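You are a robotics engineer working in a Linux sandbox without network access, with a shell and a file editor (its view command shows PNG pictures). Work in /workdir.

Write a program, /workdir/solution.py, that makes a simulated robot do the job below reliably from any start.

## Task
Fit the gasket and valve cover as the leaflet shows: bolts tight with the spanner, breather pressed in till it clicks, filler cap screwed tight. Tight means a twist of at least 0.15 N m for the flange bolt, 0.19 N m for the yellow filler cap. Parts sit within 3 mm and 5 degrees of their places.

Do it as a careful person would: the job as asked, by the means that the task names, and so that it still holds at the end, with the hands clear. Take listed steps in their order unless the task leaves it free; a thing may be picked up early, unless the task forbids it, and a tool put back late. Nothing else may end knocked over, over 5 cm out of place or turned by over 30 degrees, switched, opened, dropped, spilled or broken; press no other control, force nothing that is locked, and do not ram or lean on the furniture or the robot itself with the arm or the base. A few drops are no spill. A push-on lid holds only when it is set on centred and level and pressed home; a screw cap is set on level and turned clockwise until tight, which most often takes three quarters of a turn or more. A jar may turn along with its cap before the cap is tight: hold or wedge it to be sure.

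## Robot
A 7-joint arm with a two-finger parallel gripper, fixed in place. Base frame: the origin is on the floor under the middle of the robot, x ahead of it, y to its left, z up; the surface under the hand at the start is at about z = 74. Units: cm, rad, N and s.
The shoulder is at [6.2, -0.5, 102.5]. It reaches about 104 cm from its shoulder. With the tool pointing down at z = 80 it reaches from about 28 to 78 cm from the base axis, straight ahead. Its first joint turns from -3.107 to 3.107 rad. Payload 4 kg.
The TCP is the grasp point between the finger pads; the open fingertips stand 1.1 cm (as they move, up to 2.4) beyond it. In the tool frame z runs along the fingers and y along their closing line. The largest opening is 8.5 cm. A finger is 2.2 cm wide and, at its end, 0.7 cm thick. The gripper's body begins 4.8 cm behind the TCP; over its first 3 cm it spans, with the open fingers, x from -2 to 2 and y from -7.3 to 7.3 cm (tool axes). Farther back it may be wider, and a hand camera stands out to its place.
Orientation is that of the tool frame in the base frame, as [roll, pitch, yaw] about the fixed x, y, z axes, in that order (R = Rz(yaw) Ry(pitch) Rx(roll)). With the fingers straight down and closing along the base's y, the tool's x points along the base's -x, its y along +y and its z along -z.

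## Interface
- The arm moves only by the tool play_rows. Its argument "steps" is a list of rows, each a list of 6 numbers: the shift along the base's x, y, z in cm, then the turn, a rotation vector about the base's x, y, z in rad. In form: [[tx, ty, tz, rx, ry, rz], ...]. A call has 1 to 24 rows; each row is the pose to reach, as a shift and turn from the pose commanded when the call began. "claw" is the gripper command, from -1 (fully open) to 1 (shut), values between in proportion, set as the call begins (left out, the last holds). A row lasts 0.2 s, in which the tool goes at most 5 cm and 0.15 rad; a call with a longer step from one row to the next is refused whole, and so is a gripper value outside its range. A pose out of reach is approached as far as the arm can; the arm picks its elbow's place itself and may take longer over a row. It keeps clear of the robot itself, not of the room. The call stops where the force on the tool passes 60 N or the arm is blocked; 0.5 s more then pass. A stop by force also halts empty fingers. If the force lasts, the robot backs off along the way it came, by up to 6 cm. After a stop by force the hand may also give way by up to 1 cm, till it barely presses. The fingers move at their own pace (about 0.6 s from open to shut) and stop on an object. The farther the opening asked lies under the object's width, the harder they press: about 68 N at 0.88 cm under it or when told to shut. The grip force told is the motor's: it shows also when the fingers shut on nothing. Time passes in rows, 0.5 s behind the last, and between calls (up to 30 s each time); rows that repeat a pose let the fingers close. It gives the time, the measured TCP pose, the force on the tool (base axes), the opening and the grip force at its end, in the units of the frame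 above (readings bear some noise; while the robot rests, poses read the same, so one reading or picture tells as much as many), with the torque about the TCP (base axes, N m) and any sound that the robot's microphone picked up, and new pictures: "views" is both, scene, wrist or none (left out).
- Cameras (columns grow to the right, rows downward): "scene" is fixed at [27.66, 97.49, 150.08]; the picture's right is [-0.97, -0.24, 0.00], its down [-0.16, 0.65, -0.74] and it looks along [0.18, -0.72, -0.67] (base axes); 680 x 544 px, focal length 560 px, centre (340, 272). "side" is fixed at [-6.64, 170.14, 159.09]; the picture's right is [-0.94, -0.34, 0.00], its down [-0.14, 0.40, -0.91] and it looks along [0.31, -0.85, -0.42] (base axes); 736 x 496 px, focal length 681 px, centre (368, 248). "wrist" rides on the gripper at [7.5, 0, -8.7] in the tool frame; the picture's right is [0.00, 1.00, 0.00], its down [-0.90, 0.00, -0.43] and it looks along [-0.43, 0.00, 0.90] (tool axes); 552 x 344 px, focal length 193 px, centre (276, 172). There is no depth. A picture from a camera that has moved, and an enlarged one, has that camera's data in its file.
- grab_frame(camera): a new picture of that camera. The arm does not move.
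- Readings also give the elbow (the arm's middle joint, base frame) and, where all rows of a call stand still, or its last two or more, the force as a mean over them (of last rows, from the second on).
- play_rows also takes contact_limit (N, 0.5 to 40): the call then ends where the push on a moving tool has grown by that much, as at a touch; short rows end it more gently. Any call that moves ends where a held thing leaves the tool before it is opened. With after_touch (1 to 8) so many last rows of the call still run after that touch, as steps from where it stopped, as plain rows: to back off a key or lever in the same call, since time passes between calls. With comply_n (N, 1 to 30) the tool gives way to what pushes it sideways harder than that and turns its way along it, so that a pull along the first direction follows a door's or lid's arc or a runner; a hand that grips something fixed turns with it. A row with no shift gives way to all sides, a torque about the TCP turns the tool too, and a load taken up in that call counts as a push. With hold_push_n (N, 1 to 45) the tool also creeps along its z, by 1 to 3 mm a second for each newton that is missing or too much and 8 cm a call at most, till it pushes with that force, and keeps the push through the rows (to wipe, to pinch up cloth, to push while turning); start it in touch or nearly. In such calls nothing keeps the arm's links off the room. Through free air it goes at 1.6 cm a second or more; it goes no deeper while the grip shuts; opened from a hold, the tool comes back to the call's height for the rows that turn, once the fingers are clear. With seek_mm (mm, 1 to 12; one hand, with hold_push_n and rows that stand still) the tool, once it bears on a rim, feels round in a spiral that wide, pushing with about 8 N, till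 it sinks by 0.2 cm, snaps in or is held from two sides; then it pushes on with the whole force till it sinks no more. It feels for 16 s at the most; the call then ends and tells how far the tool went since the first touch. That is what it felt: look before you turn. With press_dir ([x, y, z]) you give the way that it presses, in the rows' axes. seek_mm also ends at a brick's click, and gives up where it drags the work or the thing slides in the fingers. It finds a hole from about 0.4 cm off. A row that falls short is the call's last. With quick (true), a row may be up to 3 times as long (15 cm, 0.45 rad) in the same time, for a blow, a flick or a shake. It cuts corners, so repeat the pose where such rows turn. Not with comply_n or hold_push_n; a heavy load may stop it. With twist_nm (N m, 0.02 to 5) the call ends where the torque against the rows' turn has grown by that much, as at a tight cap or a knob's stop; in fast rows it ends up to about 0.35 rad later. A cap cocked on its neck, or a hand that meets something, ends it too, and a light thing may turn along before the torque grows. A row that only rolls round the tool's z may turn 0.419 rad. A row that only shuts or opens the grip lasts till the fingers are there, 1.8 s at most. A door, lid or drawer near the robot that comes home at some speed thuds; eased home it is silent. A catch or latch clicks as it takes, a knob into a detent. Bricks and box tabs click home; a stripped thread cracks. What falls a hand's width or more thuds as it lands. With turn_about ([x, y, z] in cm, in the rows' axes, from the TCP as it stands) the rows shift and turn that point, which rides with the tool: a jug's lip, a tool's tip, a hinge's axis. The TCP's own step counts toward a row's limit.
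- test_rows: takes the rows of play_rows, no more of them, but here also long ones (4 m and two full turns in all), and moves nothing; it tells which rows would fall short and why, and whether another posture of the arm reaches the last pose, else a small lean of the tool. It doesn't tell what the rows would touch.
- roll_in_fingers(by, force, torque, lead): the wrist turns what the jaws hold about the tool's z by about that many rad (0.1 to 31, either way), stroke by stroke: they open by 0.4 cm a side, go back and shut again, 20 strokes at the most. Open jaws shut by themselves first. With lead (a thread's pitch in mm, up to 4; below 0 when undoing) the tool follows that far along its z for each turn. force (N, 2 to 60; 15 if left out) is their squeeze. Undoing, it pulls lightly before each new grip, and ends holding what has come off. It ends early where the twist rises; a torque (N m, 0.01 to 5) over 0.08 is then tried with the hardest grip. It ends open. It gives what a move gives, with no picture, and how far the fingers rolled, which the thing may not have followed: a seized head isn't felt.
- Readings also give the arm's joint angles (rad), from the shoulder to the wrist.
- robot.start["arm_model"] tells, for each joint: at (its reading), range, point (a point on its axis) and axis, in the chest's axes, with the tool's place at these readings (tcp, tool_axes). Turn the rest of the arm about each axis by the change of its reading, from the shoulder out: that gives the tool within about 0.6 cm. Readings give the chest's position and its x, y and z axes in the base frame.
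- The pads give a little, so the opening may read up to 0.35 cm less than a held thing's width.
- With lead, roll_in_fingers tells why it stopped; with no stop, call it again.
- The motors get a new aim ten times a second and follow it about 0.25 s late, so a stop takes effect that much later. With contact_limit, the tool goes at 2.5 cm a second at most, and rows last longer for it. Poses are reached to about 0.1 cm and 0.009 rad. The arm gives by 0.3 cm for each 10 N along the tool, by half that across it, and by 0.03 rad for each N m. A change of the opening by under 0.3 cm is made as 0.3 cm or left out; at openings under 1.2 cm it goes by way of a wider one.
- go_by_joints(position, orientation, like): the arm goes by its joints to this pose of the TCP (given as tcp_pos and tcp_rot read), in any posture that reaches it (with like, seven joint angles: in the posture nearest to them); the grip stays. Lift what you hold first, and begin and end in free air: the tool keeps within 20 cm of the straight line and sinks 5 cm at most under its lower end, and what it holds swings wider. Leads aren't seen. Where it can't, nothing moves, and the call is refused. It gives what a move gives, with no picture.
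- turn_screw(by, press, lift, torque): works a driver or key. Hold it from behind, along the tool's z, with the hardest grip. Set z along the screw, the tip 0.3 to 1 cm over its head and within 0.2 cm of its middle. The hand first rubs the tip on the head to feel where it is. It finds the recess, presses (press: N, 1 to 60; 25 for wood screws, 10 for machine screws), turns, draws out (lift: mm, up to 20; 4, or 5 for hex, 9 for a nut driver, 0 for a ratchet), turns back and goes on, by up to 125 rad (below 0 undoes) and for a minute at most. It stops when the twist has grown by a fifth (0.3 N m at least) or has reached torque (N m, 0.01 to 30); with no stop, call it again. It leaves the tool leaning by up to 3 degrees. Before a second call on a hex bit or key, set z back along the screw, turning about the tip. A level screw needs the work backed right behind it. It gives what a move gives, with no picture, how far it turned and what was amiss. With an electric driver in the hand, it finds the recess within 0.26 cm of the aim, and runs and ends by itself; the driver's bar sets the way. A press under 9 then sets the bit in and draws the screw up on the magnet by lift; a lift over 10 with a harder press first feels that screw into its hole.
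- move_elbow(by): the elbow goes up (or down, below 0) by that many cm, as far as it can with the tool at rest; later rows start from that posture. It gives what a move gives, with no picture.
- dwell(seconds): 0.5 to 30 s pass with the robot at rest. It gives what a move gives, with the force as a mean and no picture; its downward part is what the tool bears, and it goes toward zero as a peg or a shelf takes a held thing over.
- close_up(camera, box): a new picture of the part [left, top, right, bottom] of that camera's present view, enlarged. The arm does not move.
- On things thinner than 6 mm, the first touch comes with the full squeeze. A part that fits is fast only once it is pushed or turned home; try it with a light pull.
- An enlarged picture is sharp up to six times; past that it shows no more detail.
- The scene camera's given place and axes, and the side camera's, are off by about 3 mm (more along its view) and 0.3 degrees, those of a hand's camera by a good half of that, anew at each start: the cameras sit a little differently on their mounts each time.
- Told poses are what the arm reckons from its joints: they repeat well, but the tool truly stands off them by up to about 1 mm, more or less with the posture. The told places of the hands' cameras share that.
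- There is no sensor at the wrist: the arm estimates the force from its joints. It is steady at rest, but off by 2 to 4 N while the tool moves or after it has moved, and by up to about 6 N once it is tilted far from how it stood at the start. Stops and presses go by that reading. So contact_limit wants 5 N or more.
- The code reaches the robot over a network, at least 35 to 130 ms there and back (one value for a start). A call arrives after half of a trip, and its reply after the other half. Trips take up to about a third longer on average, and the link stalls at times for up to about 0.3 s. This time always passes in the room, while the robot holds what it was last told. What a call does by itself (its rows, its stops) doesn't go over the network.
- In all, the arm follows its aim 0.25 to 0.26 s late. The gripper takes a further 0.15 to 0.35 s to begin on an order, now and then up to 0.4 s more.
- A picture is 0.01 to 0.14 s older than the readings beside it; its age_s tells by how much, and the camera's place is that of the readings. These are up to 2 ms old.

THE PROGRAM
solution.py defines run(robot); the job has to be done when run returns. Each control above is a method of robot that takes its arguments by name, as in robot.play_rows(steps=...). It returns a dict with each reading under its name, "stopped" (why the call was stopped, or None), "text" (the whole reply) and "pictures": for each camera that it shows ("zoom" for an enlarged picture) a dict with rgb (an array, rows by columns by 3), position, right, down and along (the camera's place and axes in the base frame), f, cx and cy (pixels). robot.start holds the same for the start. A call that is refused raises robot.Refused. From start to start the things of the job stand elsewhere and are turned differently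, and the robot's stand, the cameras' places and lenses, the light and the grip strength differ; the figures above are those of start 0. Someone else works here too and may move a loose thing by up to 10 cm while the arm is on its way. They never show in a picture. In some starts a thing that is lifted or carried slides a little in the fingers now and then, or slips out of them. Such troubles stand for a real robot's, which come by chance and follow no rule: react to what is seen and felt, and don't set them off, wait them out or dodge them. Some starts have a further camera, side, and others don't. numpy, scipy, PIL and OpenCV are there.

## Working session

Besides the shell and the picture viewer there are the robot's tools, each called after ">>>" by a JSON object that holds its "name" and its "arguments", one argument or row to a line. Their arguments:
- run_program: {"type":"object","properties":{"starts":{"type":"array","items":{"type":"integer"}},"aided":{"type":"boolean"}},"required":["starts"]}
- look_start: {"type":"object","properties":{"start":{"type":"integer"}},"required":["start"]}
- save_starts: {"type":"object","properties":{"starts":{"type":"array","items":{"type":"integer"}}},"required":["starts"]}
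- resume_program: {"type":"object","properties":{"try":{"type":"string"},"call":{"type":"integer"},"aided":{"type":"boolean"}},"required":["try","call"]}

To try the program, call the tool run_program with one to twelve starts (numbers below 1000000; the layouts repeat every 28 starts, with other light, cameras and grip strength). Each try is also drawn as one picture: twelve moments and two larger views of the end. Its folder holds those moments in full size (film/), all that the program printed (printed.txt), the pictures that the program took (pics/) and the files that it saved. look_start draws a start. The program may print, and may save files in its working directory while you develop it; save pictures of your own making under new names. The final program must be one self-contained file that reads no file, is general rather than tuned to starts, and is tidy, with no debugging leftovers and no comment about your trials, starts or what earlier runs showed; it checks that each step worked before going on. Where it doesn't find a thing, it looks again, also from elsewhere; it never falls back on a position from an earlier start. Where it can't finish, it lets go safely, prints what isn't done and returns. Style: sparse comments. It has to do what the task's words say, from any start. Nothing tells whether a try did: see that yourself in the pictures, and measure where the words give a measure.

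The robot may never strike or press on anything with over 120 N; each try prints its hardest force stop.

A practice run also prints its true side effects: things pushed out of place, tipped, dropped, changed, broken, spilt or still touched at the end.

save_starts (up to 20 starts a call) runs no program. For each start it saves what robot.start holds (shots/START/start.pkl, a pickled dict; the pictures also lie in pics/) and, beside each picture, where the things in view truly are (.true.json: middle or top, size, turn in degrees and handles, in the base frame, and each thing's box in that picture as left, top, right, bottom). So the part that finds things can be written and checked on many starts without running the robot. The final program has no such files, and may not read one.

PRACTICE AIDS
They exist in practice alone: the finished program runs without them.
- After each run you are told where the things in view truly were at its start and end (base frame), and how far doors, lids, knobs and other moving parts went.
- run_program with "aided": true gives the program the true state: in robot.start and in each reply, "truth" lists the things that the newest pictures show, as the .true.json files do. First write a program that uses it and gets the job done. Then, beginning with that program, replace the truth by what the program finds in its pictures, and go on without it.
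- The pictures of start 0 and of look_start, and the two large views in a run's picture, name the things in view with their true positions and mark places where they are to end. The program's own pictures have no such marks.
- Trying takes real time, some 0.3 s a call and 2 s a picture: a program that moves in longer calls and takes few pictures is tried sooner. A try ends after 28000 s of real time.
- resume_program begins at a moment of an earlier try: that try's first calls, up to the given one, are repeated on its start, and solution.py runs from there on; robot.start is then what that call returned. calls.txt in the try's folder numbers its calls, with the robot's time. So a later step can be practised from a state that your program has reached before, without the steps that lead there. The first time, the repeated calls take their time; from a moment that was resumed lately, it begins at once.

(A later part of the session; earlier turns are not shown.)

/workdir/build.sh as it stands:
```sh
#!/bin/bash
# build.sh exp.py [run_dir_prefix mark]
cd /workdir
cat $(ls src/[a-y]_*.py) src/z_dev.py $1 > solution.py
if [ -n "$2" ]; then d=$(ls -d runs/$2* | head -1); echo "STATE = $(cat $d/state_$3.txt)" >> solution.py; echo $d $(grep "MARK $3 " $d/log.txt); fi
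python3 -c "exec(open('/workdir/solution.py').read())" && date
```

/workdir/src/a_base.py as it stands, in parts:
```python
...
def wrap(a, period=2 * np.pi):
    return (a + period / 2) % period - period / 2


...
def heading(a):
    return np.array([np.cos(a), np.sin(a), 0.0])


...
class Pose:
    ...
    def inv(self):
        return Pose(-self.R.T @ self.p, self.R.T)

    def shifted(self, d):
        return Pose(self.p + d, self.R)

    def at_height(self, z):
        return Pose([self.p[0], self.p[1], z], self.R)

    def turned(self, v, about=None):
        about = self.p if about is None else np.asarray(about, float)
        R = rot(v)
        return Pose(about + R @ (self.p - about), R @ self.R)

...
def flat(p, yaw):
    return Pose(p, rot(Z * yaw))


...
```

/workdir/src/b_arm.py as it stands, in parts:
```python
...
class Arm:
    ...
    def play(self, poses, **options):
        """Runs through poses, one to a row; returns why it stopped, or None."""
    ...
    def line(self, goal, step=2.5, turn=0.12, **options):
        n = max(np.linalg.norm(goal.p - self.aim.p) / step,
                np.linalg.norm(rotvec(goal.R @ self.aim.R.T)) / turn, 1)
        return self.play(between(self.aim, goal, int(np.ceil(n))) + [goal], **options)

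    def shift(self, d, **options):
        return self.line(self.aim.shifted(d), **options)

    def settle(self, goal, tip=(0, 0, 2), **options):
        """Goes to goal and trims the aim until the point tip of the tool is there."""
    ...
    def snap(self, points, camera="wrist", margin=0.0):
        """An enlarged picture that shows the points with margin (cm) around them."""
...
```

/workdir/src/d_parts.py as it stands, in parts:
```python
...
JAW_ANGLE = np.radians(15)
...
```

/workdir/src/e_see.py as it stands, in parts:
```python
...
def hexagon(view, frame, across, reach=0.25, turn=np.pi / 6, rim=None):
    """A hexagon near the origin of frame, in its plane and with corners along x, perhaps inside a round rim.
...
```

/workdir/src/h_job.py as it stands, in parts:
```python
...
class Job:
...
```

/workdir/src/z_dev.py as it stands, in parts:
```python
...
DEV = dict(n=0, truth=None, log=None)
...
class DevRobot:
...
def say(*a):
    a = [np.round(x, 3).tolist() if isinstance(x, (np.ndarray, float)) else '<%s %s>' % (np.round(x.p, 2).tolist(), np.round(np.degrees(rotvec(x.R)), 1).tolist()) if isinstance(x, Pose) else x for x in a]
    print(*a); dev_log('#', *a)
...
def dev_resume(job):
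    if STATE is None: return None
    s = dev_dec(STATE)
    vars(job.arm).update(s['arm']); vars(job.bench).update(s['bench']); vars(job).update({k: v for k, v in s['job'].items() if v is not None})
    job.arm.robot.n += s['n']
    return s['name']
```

>>> {"name": "resume_program", "arguments": {
  "try": "012_start16",
  "call": 149,
  "aided": true
}}

```text
start 16: the program ran to its end; ended at 422 s after 81 calls; force stops 0; side effects: vc spanner is still touched; picture: runs/014_start16/film.png
truly, at the start (base frame, cm): cork gasket middle [56.0, -25.5, 75.5], turned -90.0 degrees; small valve cover middle [60.2, 42.3, 76.7], turned -88.0 degrees; flange bolt middle [44.9, 24.8, 74.5], turned -122.0 degrees; flange bolt middle [37.4, 20.5, 74.5], turned 66.0 degrees; flange bolt middle [43.9, 17.7, 74.5], turned 121.0 degrees; flange bolt middle [46.8, -9.4, 74.5], turned -175.0 degrees; breather valve middle [53.2, 24.4, 74.9], turned -135.0 degrees; yellow filler cap middle [38.2, 34.0, 75.7], turned -163.0 degrees; combination spanner middle [39.5, -22.0, 75.8], turned -90.0 degrees
truly, at the end (base frame, cm): cork gasket middle [57.0, 5.1, 82.0], turned -90.0 degrees; small valve cover middle [57.0, 4.9, 84.8], turned -90.0 degrees; flange bolt middle [50.6, 14.5, 84.0], turned -173.0 degrees; flange bolt middle [66.4, -5.5, 74.9], turned -140.0 degrees; flange bolt middle [43.9, 17.7, 74.5], turned 121.0 degrees; flange bolt middle [46.8, -9.4, 74.5], turned -175.0 degrees; breather valve middle [53.2, 24.4, 74.9], turned -135.0 degrees; yellow filler cap middle [38.2, 34.0, 75.7], turned -163.0 degrees; combination spanner middle [48.4, 22.5, 86.3], turned -76.0 degrees; leaflet middle [86.9, 14.1, 87.3], turned -95.0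 degrees
take spanner <[39.48, -29.44, 75.81] [-0.2, -0.2, -90.2]> 0.947 0.0 2.6
again <[-0.04, 0.0, 0.13] [-0.0, -0.4, 0.0]> 0.923
None
 163 348.6 play {'claw': 1.0} [39.59, -24.22, 77.76] [-3.14, -0.011, -1.572] F [-0.2, 0.6, -1.0] T [-0.13, 0.06, -0.01] o 1.03 66.9  ['mean force: [-0.17, 0.6, -1.09]']
in hand spanner <[-0.07, 0.03, 0.01] [0.0, 0.1, -0.0]> 0.849 middle [39.495, -22.113, 80.151] ([39.5, -22.0, 79.8], -90.0, 0)
[([41.2, 14.6, 86.3], -4.0, 1)]
hex <[50.65, 14.49, 86.6] [0.0, 0.0, 10.7]> 1.005 2.334
jaw <[-0.06, 0.02, -0.11] [-0.0, -0.0, -0.0]> 0.863
(0, 0) <[-1.69, -0.06, -0.04] [-0.1, -0.0, -15.0]> -> <[-0.11, -0.02, -0.04] [-0.2, 0.1, -15.0]> False [-4.0, 0.7, -1.0] [-0.29, -0.3, 0.05]
(0.1, 0) <[-1.67, 0.11, 0.01] [-0.1, -0.0, -15.0]> -> <[-0.12, -0.01, 0.02] [-0.3, 0.0, -15.3]> False [-0.6, -3.9, 0.4] [-0.11, 0.21, -0.11]
(-0.2, 0) <[-1.68, -0.21, 0.01] [-0.1, -0.0, -15.0]> -> <[-1.08, -0.02, -0.07] [-0.1, 0.2, -14.6]> True [-1.3, 0.8, -0.2] [0.05, -0.21, 0.02]
(0, 5) <[-1.66, -0.15, 0.05] [0.3, 0.0, -10.5]> -> <[-1.07, -0.11, 0.01] [-0.2, 0.2, -10.6]> True [-0.5, 1.6, -1.6] [-0.4, 0.12, 0.07]
(0, -8) <[-1.68, 0.22, 0.06] [0.2, -0.2, -22.6]> -> <[-1.06, 0.17, 0.05] [0.3, -0.1, -22.6]> True [0.8, 2.4, -0.5] [0.01, 0.13, 0.02]
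(0, 0) <[-1.68, 0.05, -0.05] [0.2, -0.2, -15.4]> -> <[-1.08, 0.01, -0.03] [0.2, -0.2, -15.4]> True [0.6, -1.5, -1.2] [0.15, 0.27, -0.06]
[([42.3, 14.9, 86.3], -5.0, 0)]
0 8.54 -0.096 -0.11  
1 6.535 0.062 -0.06  
2 4.472 0.052 0.01 [-138.0, -11.0] 
3 2.467 -0.157 -0.13  
4 0.461 -0.13 -0.19  
5 -1.544 -0.097 -0.24 [-141.0, -17.0] 
6 -3.435 -0.151 -0.17  
7 -5.383 0.017 -0.05  
8 -7.331 -0.114 -0.13 [-142.0, -22.0] 
9 -9.336 -0.207 -0.16  
10 -11.341 -0.006 0.03  
11 -13.461 0.005 -0.02 [-147.0, -28.0] 
12 -17.529 0.065 0.07  
13 -21.426 0.109 0.11  
14 -25.437 0.065 -0.02 [-152.0, -40.0] 
15 -29.562 0.132 0.05  
16 -33.343 0.213 0.13  
17 -37.239 -0.066 -0.17 [-152.0, -52.0] 
18 -41.765 -0.245 -0.25  
19 -45.547 -0.061 -0.1  
20 -49.615 0.21 0.09 [-161.0, -65.0] 
21 -53.512 -0.025 -0.06  
22 -57.637 -0.18 -0.24  
23 -61.303 0.11 -0.08 [-173.0, -76.0]
```

```bash
cd /workdir && python3 dev/pv.py 14_16 4-12 14 16 18-21 -c 4 -k .8
```

```text
(no output)
```

View /workdir/dev/v.png

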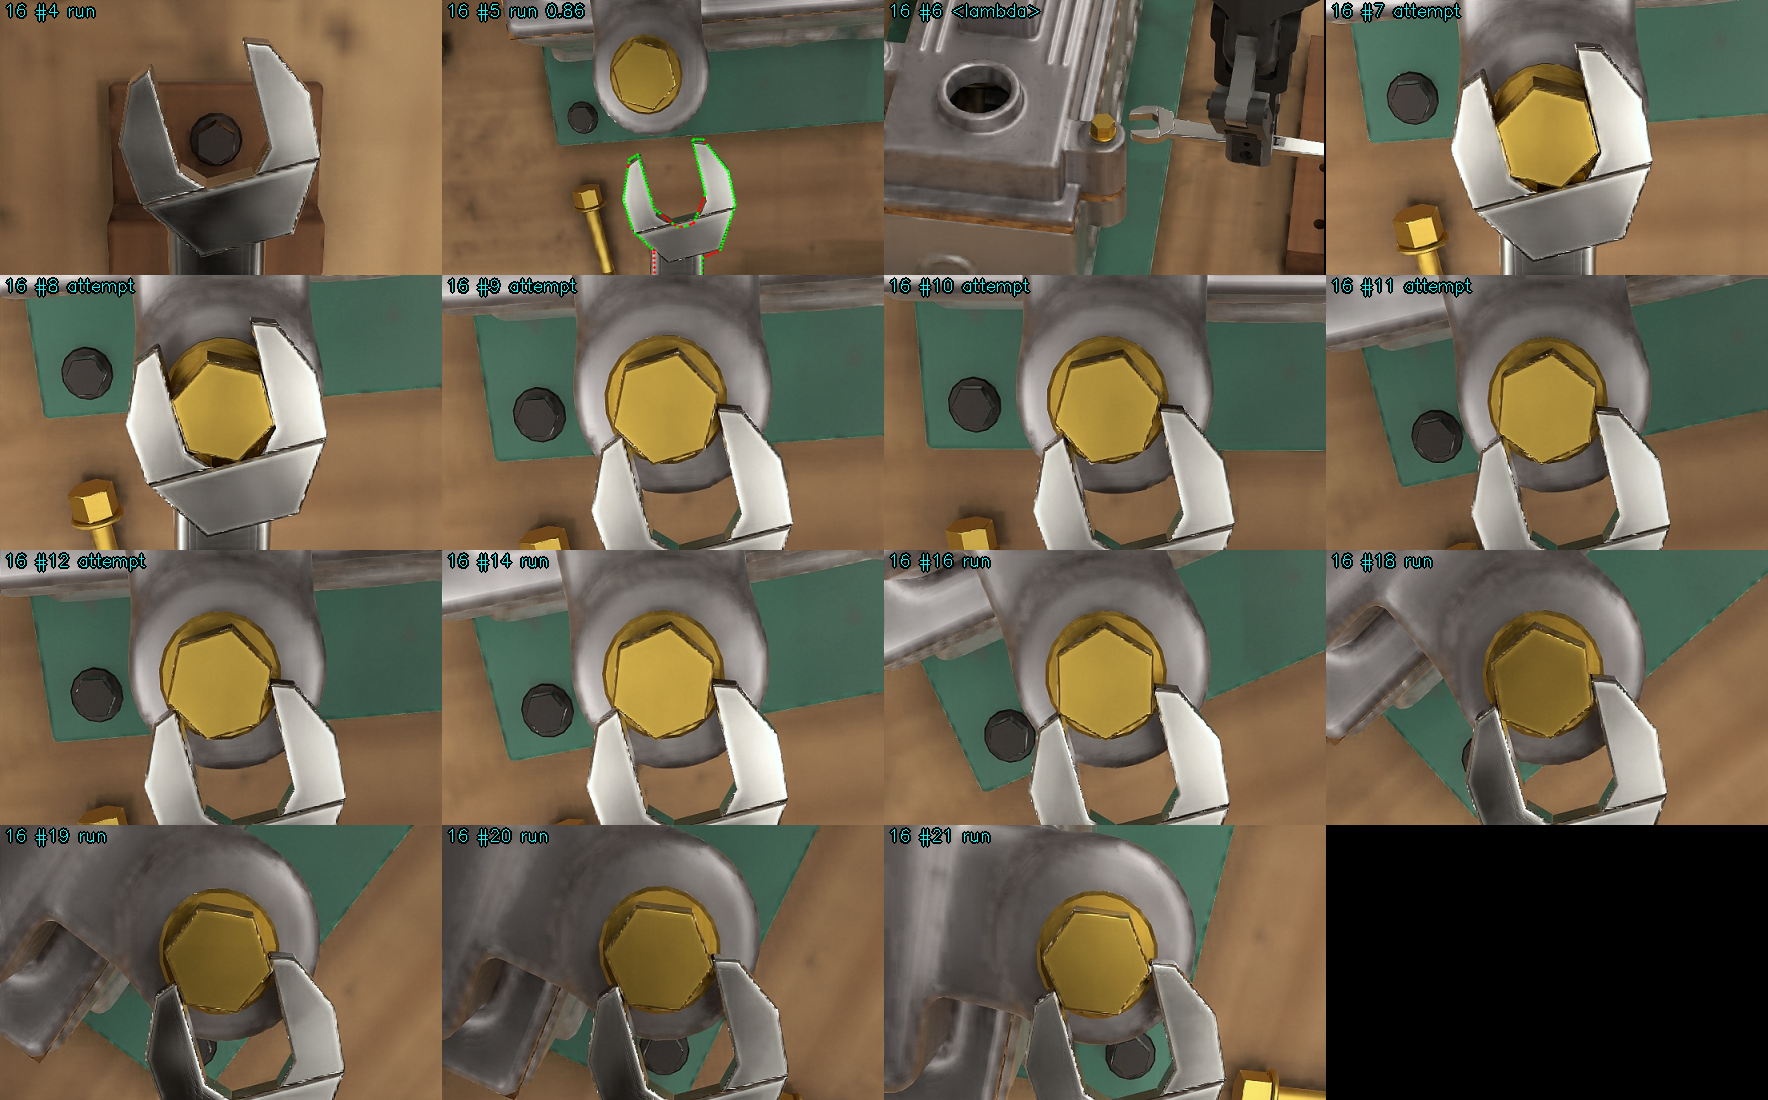

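```bash
cd /workdir && cat > exp/e9.py <<'E'

def run(robot):
    robot = DevRobot(robot)
    j = Job(robot); arm, b = j.arm, j.bench
    at = dev_resume(j); arm.aim = arm.pose
    scene = lambda p, m=4: arm.snap(p, 'scene', m)
    H, held = j.H, j.held
    jaw = lambda: arm.pose * held
    out = lambda: arm.shift(-(2.0 + (jaw().p - H.p) @ heading(jaw().yaw + JAW_ANGLE)) * heading(jaw().yaw + JAW_ANGLE), step=.4)
    tw = lambda: arm.torque[2] + np.cross(arm.pose.p - H.p, arm.force)[2] / 100
    out(); high = 0
    for stroke in range(7):
        a = wrap(np.radians(35) - jaw().yaw)
        arm.play([arm.aim.turned(Z * a * k / 16, H.p) for k in list(range(1, 17)) + [16]])
        v = arm.snap([jaw().p, H.p], margin=1.4)
        P, s, q = hexagon(v, flat(H.at_height(86.6).p, np.radians(50)), .98); say('hex', P, s, q, [(t['foot_top_z'], t['yaw']) for t in DEV['truth'] if 'bolt' in t['name'] and t['centre'][2] > 80])
        H = P.at_height(86.3)
        goal = H * flat([0, 0, 0], -JAW_ANGLE)
        arm.line(goal.shifted(-2 * H.R[:, 0]) * held.inv())
        arm.settle(goal.shifted(-1.7 * H.R[:, 0]) * held.inv(), held.p)
        stop = arm.line(goal.shifted(-.1 * H.R[:, 0]) * held.inv(), step=.2, contact_limit=10)
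        say(H.inv() * jaw(), bool(stop))
        ts = []
        for k in range(20):
            arm.play([arm.aim.turned(-Z * np.radians(5), H.p)] * 3)
            ts.append(round(float(tw()), 2))
            if arm.reply.get('heard'): say('heard', arm.reply['heard'], k)
            if ts[-1] > 2: break
        say(ts); arm.snap(H.p, margin=1.4); scene(H.p)
        if ts[-1] > 2: break
        out()
E
./build.sh exp/e9.py 014 on
```

```text
runs/014_start16 MARK on 198
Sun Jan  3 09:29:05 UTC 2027
```

>>> {"name": "resume_program", "arguments": {
  "try": "014_start16",
  "call": 198,
  "aided": true
}}

```text
start 16: the program ran to its end; ended at 638 s after 207 calls; force stops 0; side effects: vc spanner is still touched; picture: runs/015_start16/film.png
truly, at the start (base frame, cm): cork gasket middle [56.0, -25.5, 75.5], turned -90.0 degrees; small valve cover middle [60.2, 42.3, 76.7], turned -88.0 degrees; flange bolt middle [44.9, 24.8, 74.5], turned -122.0 degrees; flange bolt middle [37.4, 20.5, 74.5], turned 66.0 degrees; flange bolt middle [43.9, 17.7, 74.5], turned 121.0 degrees; flange bolt middle [46.8, -9.4, 74.5], turned -175.0 degrees; breather valve middle [53.2, 24.4, 74.9], turned -135.0 degrees; yellow filler cap middle [38.2, 34.0, 75.7], turned -163.0 degrees; combination spanner middle [39.5, -22.0, 75.8], turned -90.0 degrees
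truly, at the end (base frame, cm): cork gasket middle [57.0, 5.1, 82.0], turned -90.0 degrees; small valve cover middle [57.0, 4.9, 84.8], turned -90.0 degrees; flange bolt middle [50.6, 14.5, 83.8], turned -106.0 degrees; flange bolt middle [66.4, -5.5, 74.9], turned -140.0 degrees; flange bolt middle [43.9, 17.7, 74.5], turned 121.0 degrees; flange bolt middle [46.8, -9.4, 74.5], turned -175.0 degrees; breather valve middle [53.2, 24.4, 74.9], turned -135.0 degrees; yellow filler cap middle [38.2, 34.0, 75.7], turned -163.0 degrees; combination spanner middle [46.0, 22.4, 86.3], turned -63.0 degrees; leaflet middle [86.9, 14.1, 87.3], turned -95.0 degrees
hex <[50.65, 14.45, 86.6] [0.0, 0.0, 42.9]> 0.978 2.344 [([81.4, 86.6], -138.0)]
<[-0.11, 0.02, 0.02] [-0.1, -0.2, -14.6]> False
[0.06, -0.13, 0.09, -0.26, 0.04, 0.09, -0.03, 0.05, 0.25, 0.17, 0.19, 0.18, -0.13, -0.06, 0.27, -0.0, 0.13, 0.01, 0.05, 0.09]
hex <[50.65, 14.44, 86.6] [0.0, 0.0, 63.0]> 0.986 2.553 [([81.4, 86.5], 125.0)]
<[-0.11, -0.01, 0.01] [-0.2, 0.0, -14.8]> False
[0.15, -0.08, 0.25, 0.12, 0.21, 0.17, -0.09, 0.03, 0.16, 0.17, 0.02, 0.22, 0.17, 0.15, 0.16, -0.01, -0.03, 0.08, 0.16, 0.05]
hex <[50.65, 14.43, 86.6] [0.0, 0.0, 25.1]> 0.969 2.558 [([81.4, 86.5], 25.0)]
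<[-0.11, 0.02, 0.01] [-0.1, -0.1, -14.5]> False
[0.02, -0.2, 0.05, 0.1, -0.18, -0.09, -0.1, -0.06, -0.0, -0.06, -0.02, -0.06, -0.05, 0.03, 0.03, 0.09, -0.23, 0.02, -0.2, 0.12]
hex <[50.63, 14.47, 86.6] [0.0, 0.0, 47.1]> 1.037 2.395 [([81.4, 86.5], -73.0)]
<[-0.11, -0.05, -0.05] [-0.2, 0.1, -14.7]> False
[0.28, -0.02, -0.07, 0.06, -0.02, 0.14, 0.16, -0.01, -0.06, 0.08, 0.13, 0.09, 0.03, 0.02, -0.13, 0.06, 0.08, 0.02, 0.15, -0.05]
hex <[50.62, 14.45, 86.6] [0.0, 0.0, 69.0]> 1.041 2.596 [([81.3, 86.5], -170.0)]
<[-0.12, -0.04, -0.01] [-0.1, -0.1, -14.6]> False
[0.14, 0.39, 0.18, 0.32, 0.21, 0.11, -0.18, 0.02, 0.36, -0.0, 0.18, 0.12, 0.11, 0.11, 0.02, -0.05, -0.13, -0.06, 0.18, 0.13]
hex <[50.69, 14.46, 86.6] [0.0, 0.0, 31.4]> 0.986 2.556 [([81.3, 86.4], 91.0)]
<[-0.16, 0.02, 0.01] [-0.1, -0.1, -14.7]> False
[0.1, 0.03, 0.1, -0.03, 0.13, 0.04, 0.06, 0.1, -0.08, 0.03, 0.08, 0.18, 0.15, 0.05, 0.12, 0.22, -0.06, 0.19, 0.06, 0.07]
hex <[50.66, 14.48, 86.6] [0.0, 0.0, 52.1]> 0.959 2.682 [([81.3, 86.4], -7.0)]
<[-0.16, -0.02, -0.05] [-0.0, 0.0, -14.6]> False
[0.21, 0.07, 0.17, 0.24, -0.04, 0.12, -0.07, -0.03, 0.14, 0.05, 0.13, 0.12, 0.05, 0.07, 0.02, 0.04, 0.13, 0.11, 0.2, 0.12]
```

```bash
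cd /workdir && paste <(sed -n '90,106p' runs/011_start16/calls.txt) <(sed -n '90,106p' runs/012_start16/calls.txt); tail -1 runs/015_start16/calls.txt; ls runs/012_start16 runs/012_start16/pics | head -40 | tr '\n' ' '; sed -n '/^99 /,/^104 /p' runs/011_start16/log.txt | cut -c1-330; sed -i 's/for stroke in range(7)/for stroke in range(4)/; s/H.at_height(86.6).p/H.at_height(86.35).p/; s/P.at_height(86.3)/P.at_height(86.1)/' exp/e9.py;  ./build.sh exp/e9.py 014 on
```

```text
90 181.9 s close_up	90 181.9 s close_up
91 182.9 s play_rows	91 182.9 s play_rows
92 183.0 s close_up	92 183.0 s close_up
93 183.1 s close_up	93 183.1 s close_up
94 186.1 s play_rows	94 186.1 s play_rows
95 186.1 s close_up	95 186.2 s close_up
96 187.8 s play_rows	96 187.8 s play_rows
97 188.9 s play_rows	97 188.9 s play_rows
98 189.0 s close_up	98 189.0 s close_up
99 203.0 s go_by_joints	99 193.7 s go_by_joints
100 203.1 s close_up	100 193.8 s close_up
101 205.1 s play_rows	101 195.1 s play_rows
102 268.8 s roll_in_fingers	102 197.4 s roll_in_fingers
103 270.0 s play_rows	103 198.8 s play_rows
104 270.0 s close_up	104 198.9 s close_up
105 270.1 s close_up	105 199.0 s close_up
106 280.1 s go_by_joints	106 204.2 s go_by_joints
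405 637.9 s play_rows
runs/012_start16: calls.txt film film.png fits.pkl log.txt pics printed.txt solution.py state_sp.txt v001.pkl v002.pkl v003.pkl v004.pkl v005.pkl v006.pkl v007.pkl v008.pkl v009.pkl v010.pkl  runs/012_start16/pics: 164_zoom.json 164_zoom.png 166_wrist.json 166_wrist.png 167_scene.json 167_scene.png 168_side.json 168_side.png 176_zoom.json 176_zoom.png 177_zoom.json 177_zoom.png 180_zoom.json 180_zoom.png 184_zoom.json 184_zoom.png 188_zoom.json 188_zoom.png runs/014_start16 MARK on 198
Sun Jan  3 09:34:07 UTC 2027
```

>>> {"name": "resume_program", "arguments": {
  "try": "015_start16",
  "call": 405,
  "aided": true
}}

```text
start 16: the program ran to its end; ended at 767 s after 108 calls; force stops 0; side effects: vc spanner is still touched; picture: runs/016_start16/film.png
truly, at the start (base frame, cm): cork gasket middle [56.0, -25.5, 75.5], turned -90.0 degrees; small valve cover middle [60.2, 42.3, 76.7], turned -88.0 degrees; flange bolt middle [44.9, 24.8, 74.5], turned -122.0 degrees; flange bolt middle [37.4, 20.5, 74.5], turned 66.0 degrees; flange bolt middle [43.9, 17.7, 74.5], turned 121.0 degrees; flange bolt middle [46.8, -9.4, 74.5], turned -175.0 degrees; breather valve middle [53.2, 24.4, 74.9], turned -135.0 degrees; yellow filler cap middle [38.2, 34.0, 75.7], turned -163.0 degrees; combination spanner middle [39.5, -22.0, 75.8], turned -90.0 degrees
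truly, at the end (base frame, cm): cork gasket middle [57.0, 5.1, 82.0], turned -90.0 degrees; small valve cover middle [57.0, 4.9, 84.8], turned -90.0 degrees; flange bolt middle [50.6, 14.5, 83.8], turned -81.0 degrees; flange bolt middle [66.4, -5.5, 74.9], turned -140.0 degrees; flange bolt middle [43.9, 17.7, 74.5], turned 121.0 degrees; flange bolt middle [46.8, -9.4, 74.5], turned -175.0 degrees; breather valve middle [53.2, 24.4, 74.9], turned -135.0 degrees; yellow filler cap middle [38.2, 34.0, 75.7], turned -163.0 degrees; combination spanner middle [44.9, 19.1, 86.1], turned -39.0 degrees; leaflet middle [86.9, 14.1, 87.3], turned -95.0 degrees
hex <[50.66, 14.46, 86.35] [0.0, 0.0, 74.9]> 0.98 2.406 [([81.3, 86.4], -106.0)]
<[-0.14, -0.01, 0.03] [0.1, -0.1, -15.1]> False
[0.15, 0.13, 0.11, 0.11, 0.07, 0.21, 0.33, 0.06, 0.11, 0.01, 0.39, 0.19, 0.19, 0.17, 0.05, -0.01, 0.06, 0.34, 0.24, 0.09]
hex <[50.66, 14.44, 86.35] [0.0, 0.0, 39.9]> 0.986 2.491 [([81.2, 86.4], 159.0)]
<[-0.1, 0.02, -0.0] [0.2, -0.3, -14.7]> False
[0.24, 0.13, 0.17, 0.29, 0.09, 0.21, 0.09, 0.13, 0.14, -0.04, 0.07, 0.16, -0.04, 0.02, 0.0, 0.03, 0.06, 0.21, 0.16, 0.13]
hex <[50.67, 14.47, 86.35] [0.0, 0.0, 61.5]> 0.972 2.661 [([81.2, 86.3], 62.0)]
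<[-0.16, -0.01, 0.02] [0.0, -0.0, -15.2]> False
[0.03, 0.09, 0.22, 0.2, 0.29, 0.12, 0.22, 0.58, 0.45, 0.48, 0.65, 0.72, 0.75, 0.84, 0.85, 0.98, 0.84, 0.86, 1.03, 1.22]
hex <[50.66, 14.47, 86.35] [0.0, 0.0, 25.6]> 0.974 2.609 [([81.2, 86.3], -34.0)]
<[-0.14, -0.01, 0.01] [0.2, -0.3, -14.8]> False
[0.82, 1.41, 1.13, 1.29, 1.61, 1.81, 1.51, 1.63, 1.73, 1.73, 2.13]
```

```bash
cd /workdir && grep -E "^(8[3-9]|9[0-9]|10[0-7]) " runs/011_start16/log.txt | sed 's/ F \[.*\] o / /' | cut -c1-220; grep go_b runs/011_start16/log.txt | awk '{print $1,$2}' | tr '\n' ';'
```

```text
83 162.6 play {} [44.7, 25.18, 85.62] [3.14, 0.149, 2.145] 0.57 64.1   go/go q [0.641, 0.588, -0.049, 1.728, 0.232, 0.855, 1.309]
85 168.1 play {} [49.76, 46.75, 86.89] [2.817, -0.552, 1.434] 0.57 63.7   go/go q [0.77, 0.654, -0.042, 1.787, -0.232, 0.072, 0.773]
86 173.5 play {} [59.21, 39.5, 91.81] [2.988, -1.024, 0.328] 0.57 64.7   go/go q [1.234, 0.754, 0.471, 1.868, -1.147, -0.435, 0.506]
87 178.9 play {} [49.03, 15.96, 97.17] [-3.105, -1.354, -0.822] 0.57 63.5   go/go q [1.421, 0.846, 0.564, 1.934, -2.098, -1.134, 0.581]
88 179.6 play {} [49.07, 15.96, 97.16] [-3.105, -1.353, -0.82] 0.57 64.1  ['mean force: [2.03, 2.1, -2.08]'] go/go q [1.421, 0.846, 0.564, 1.932, -2.098, -1.134, 0.581]
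89 180.8 play {} [49.11, 15.9, 92.1] [-3.107, -1.353, -0.82] 0.57 64.3   go/go q [1.412, 0.97, 0.552, 1.929, -2.115, -1.068, 0.49]
90 181.8 play {} [49.09, 16.02, 90.16] [-3.103, -1.352, -0.822] 0.57 64.0   _run_code/_run_module_as_main q [1.405, 1.016, 0.538, 1.918, -2.119, -1.054, 0.456]
92 182.9 play {} [49.08, 16.1, 89.54] [3.128, -1.367, -0.771] 0.53 64.0   settle/_run_code q [1.405, 1.042, 0.532, 1.908, -2.122, -1.063, 0.452]
95 186.1 play {'contact_limit': 6} [49.06, 16.03, 87.97] [3.131, -1.368, -0.775] 0.53 64.4   _run_code q [1.4, 1.082, 0.522, 1.901, -2.124, -1.051, 0.422]
97 187.8 play {'claw': 0.48} [49.07, 16.11, 87.97] [3.133, -1.368, -0.775] 2.2 0.2  ['mean force: [3.2, -0.95, -1.1]'] grip/_run_code q [1.4, 1.082, 0.522, 1.897, -2.126, -1.052, 0.424]
98 188.9 play {} [46.26, 18.89, 89.79] [3.131, -1.368, -0.773] 2.2 0.1   _run_code q [1.457, 1.031, 0.485, 1.868, -2.189, -1.152, 0.48]
100 203.0 go_b {} [50.73, 14.37, 91.72] [3.138, -0.002, 1.571] 2.2 0.1   swing/go q [0.302, 0.503, -0.009, 1.628, 0.003, 1.007, 1.258]
102 205.1 play {'contact_limit': 8} [50.69, 14.39, 88.77] [3.138, -0.002, 1.571] 2.2 0.1   settle/_run_code q [0.3, 0.541, -0.012, 1.672, 0.007, 0.925, 1.257]
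103 268.8 roll {'by': 31, 'force': 15, 'torque': 0.05, 'lead': 1.0} [50.66, 14.46, 88.51] [3.14, 0.012, 2.951] 1.63 0.0  ['mean force: [2.15, 1.08, 0.64]', 'fingers rolled: 17.453', 'strokes: 6'] _run_code/_run_module_as
104 270.0 play {} [50.61, 14.54, 91.55] [3.14, 0.012, 2.951] 1.63 0.1   _run_code q [0.962, 0.682, 1.066, 1.669, -0.644, 1.169, -3.063]
107 280.1 go_b {} [32.43, 17.13, 109.11] [3.142, -0.138, 0.576] 1.63 0.1   swing/go q [-0.169, -0.098, -0.651, 1.794, -0.075, 1.288, 0.106]
1 8.3;5 14.9;7 22.2;9 27.2;11 33.5;14 36.8;16 47.5;18 57.7;20 66.7;22 77.6;26 86.8;35 96.9;44 112.1;47 114.8;51 120.4;60 130.0;70 146.8;74 149.5;77 155.8;100 203.0;107 280.1;111 291.3;118 303.7;131 318.4;
```

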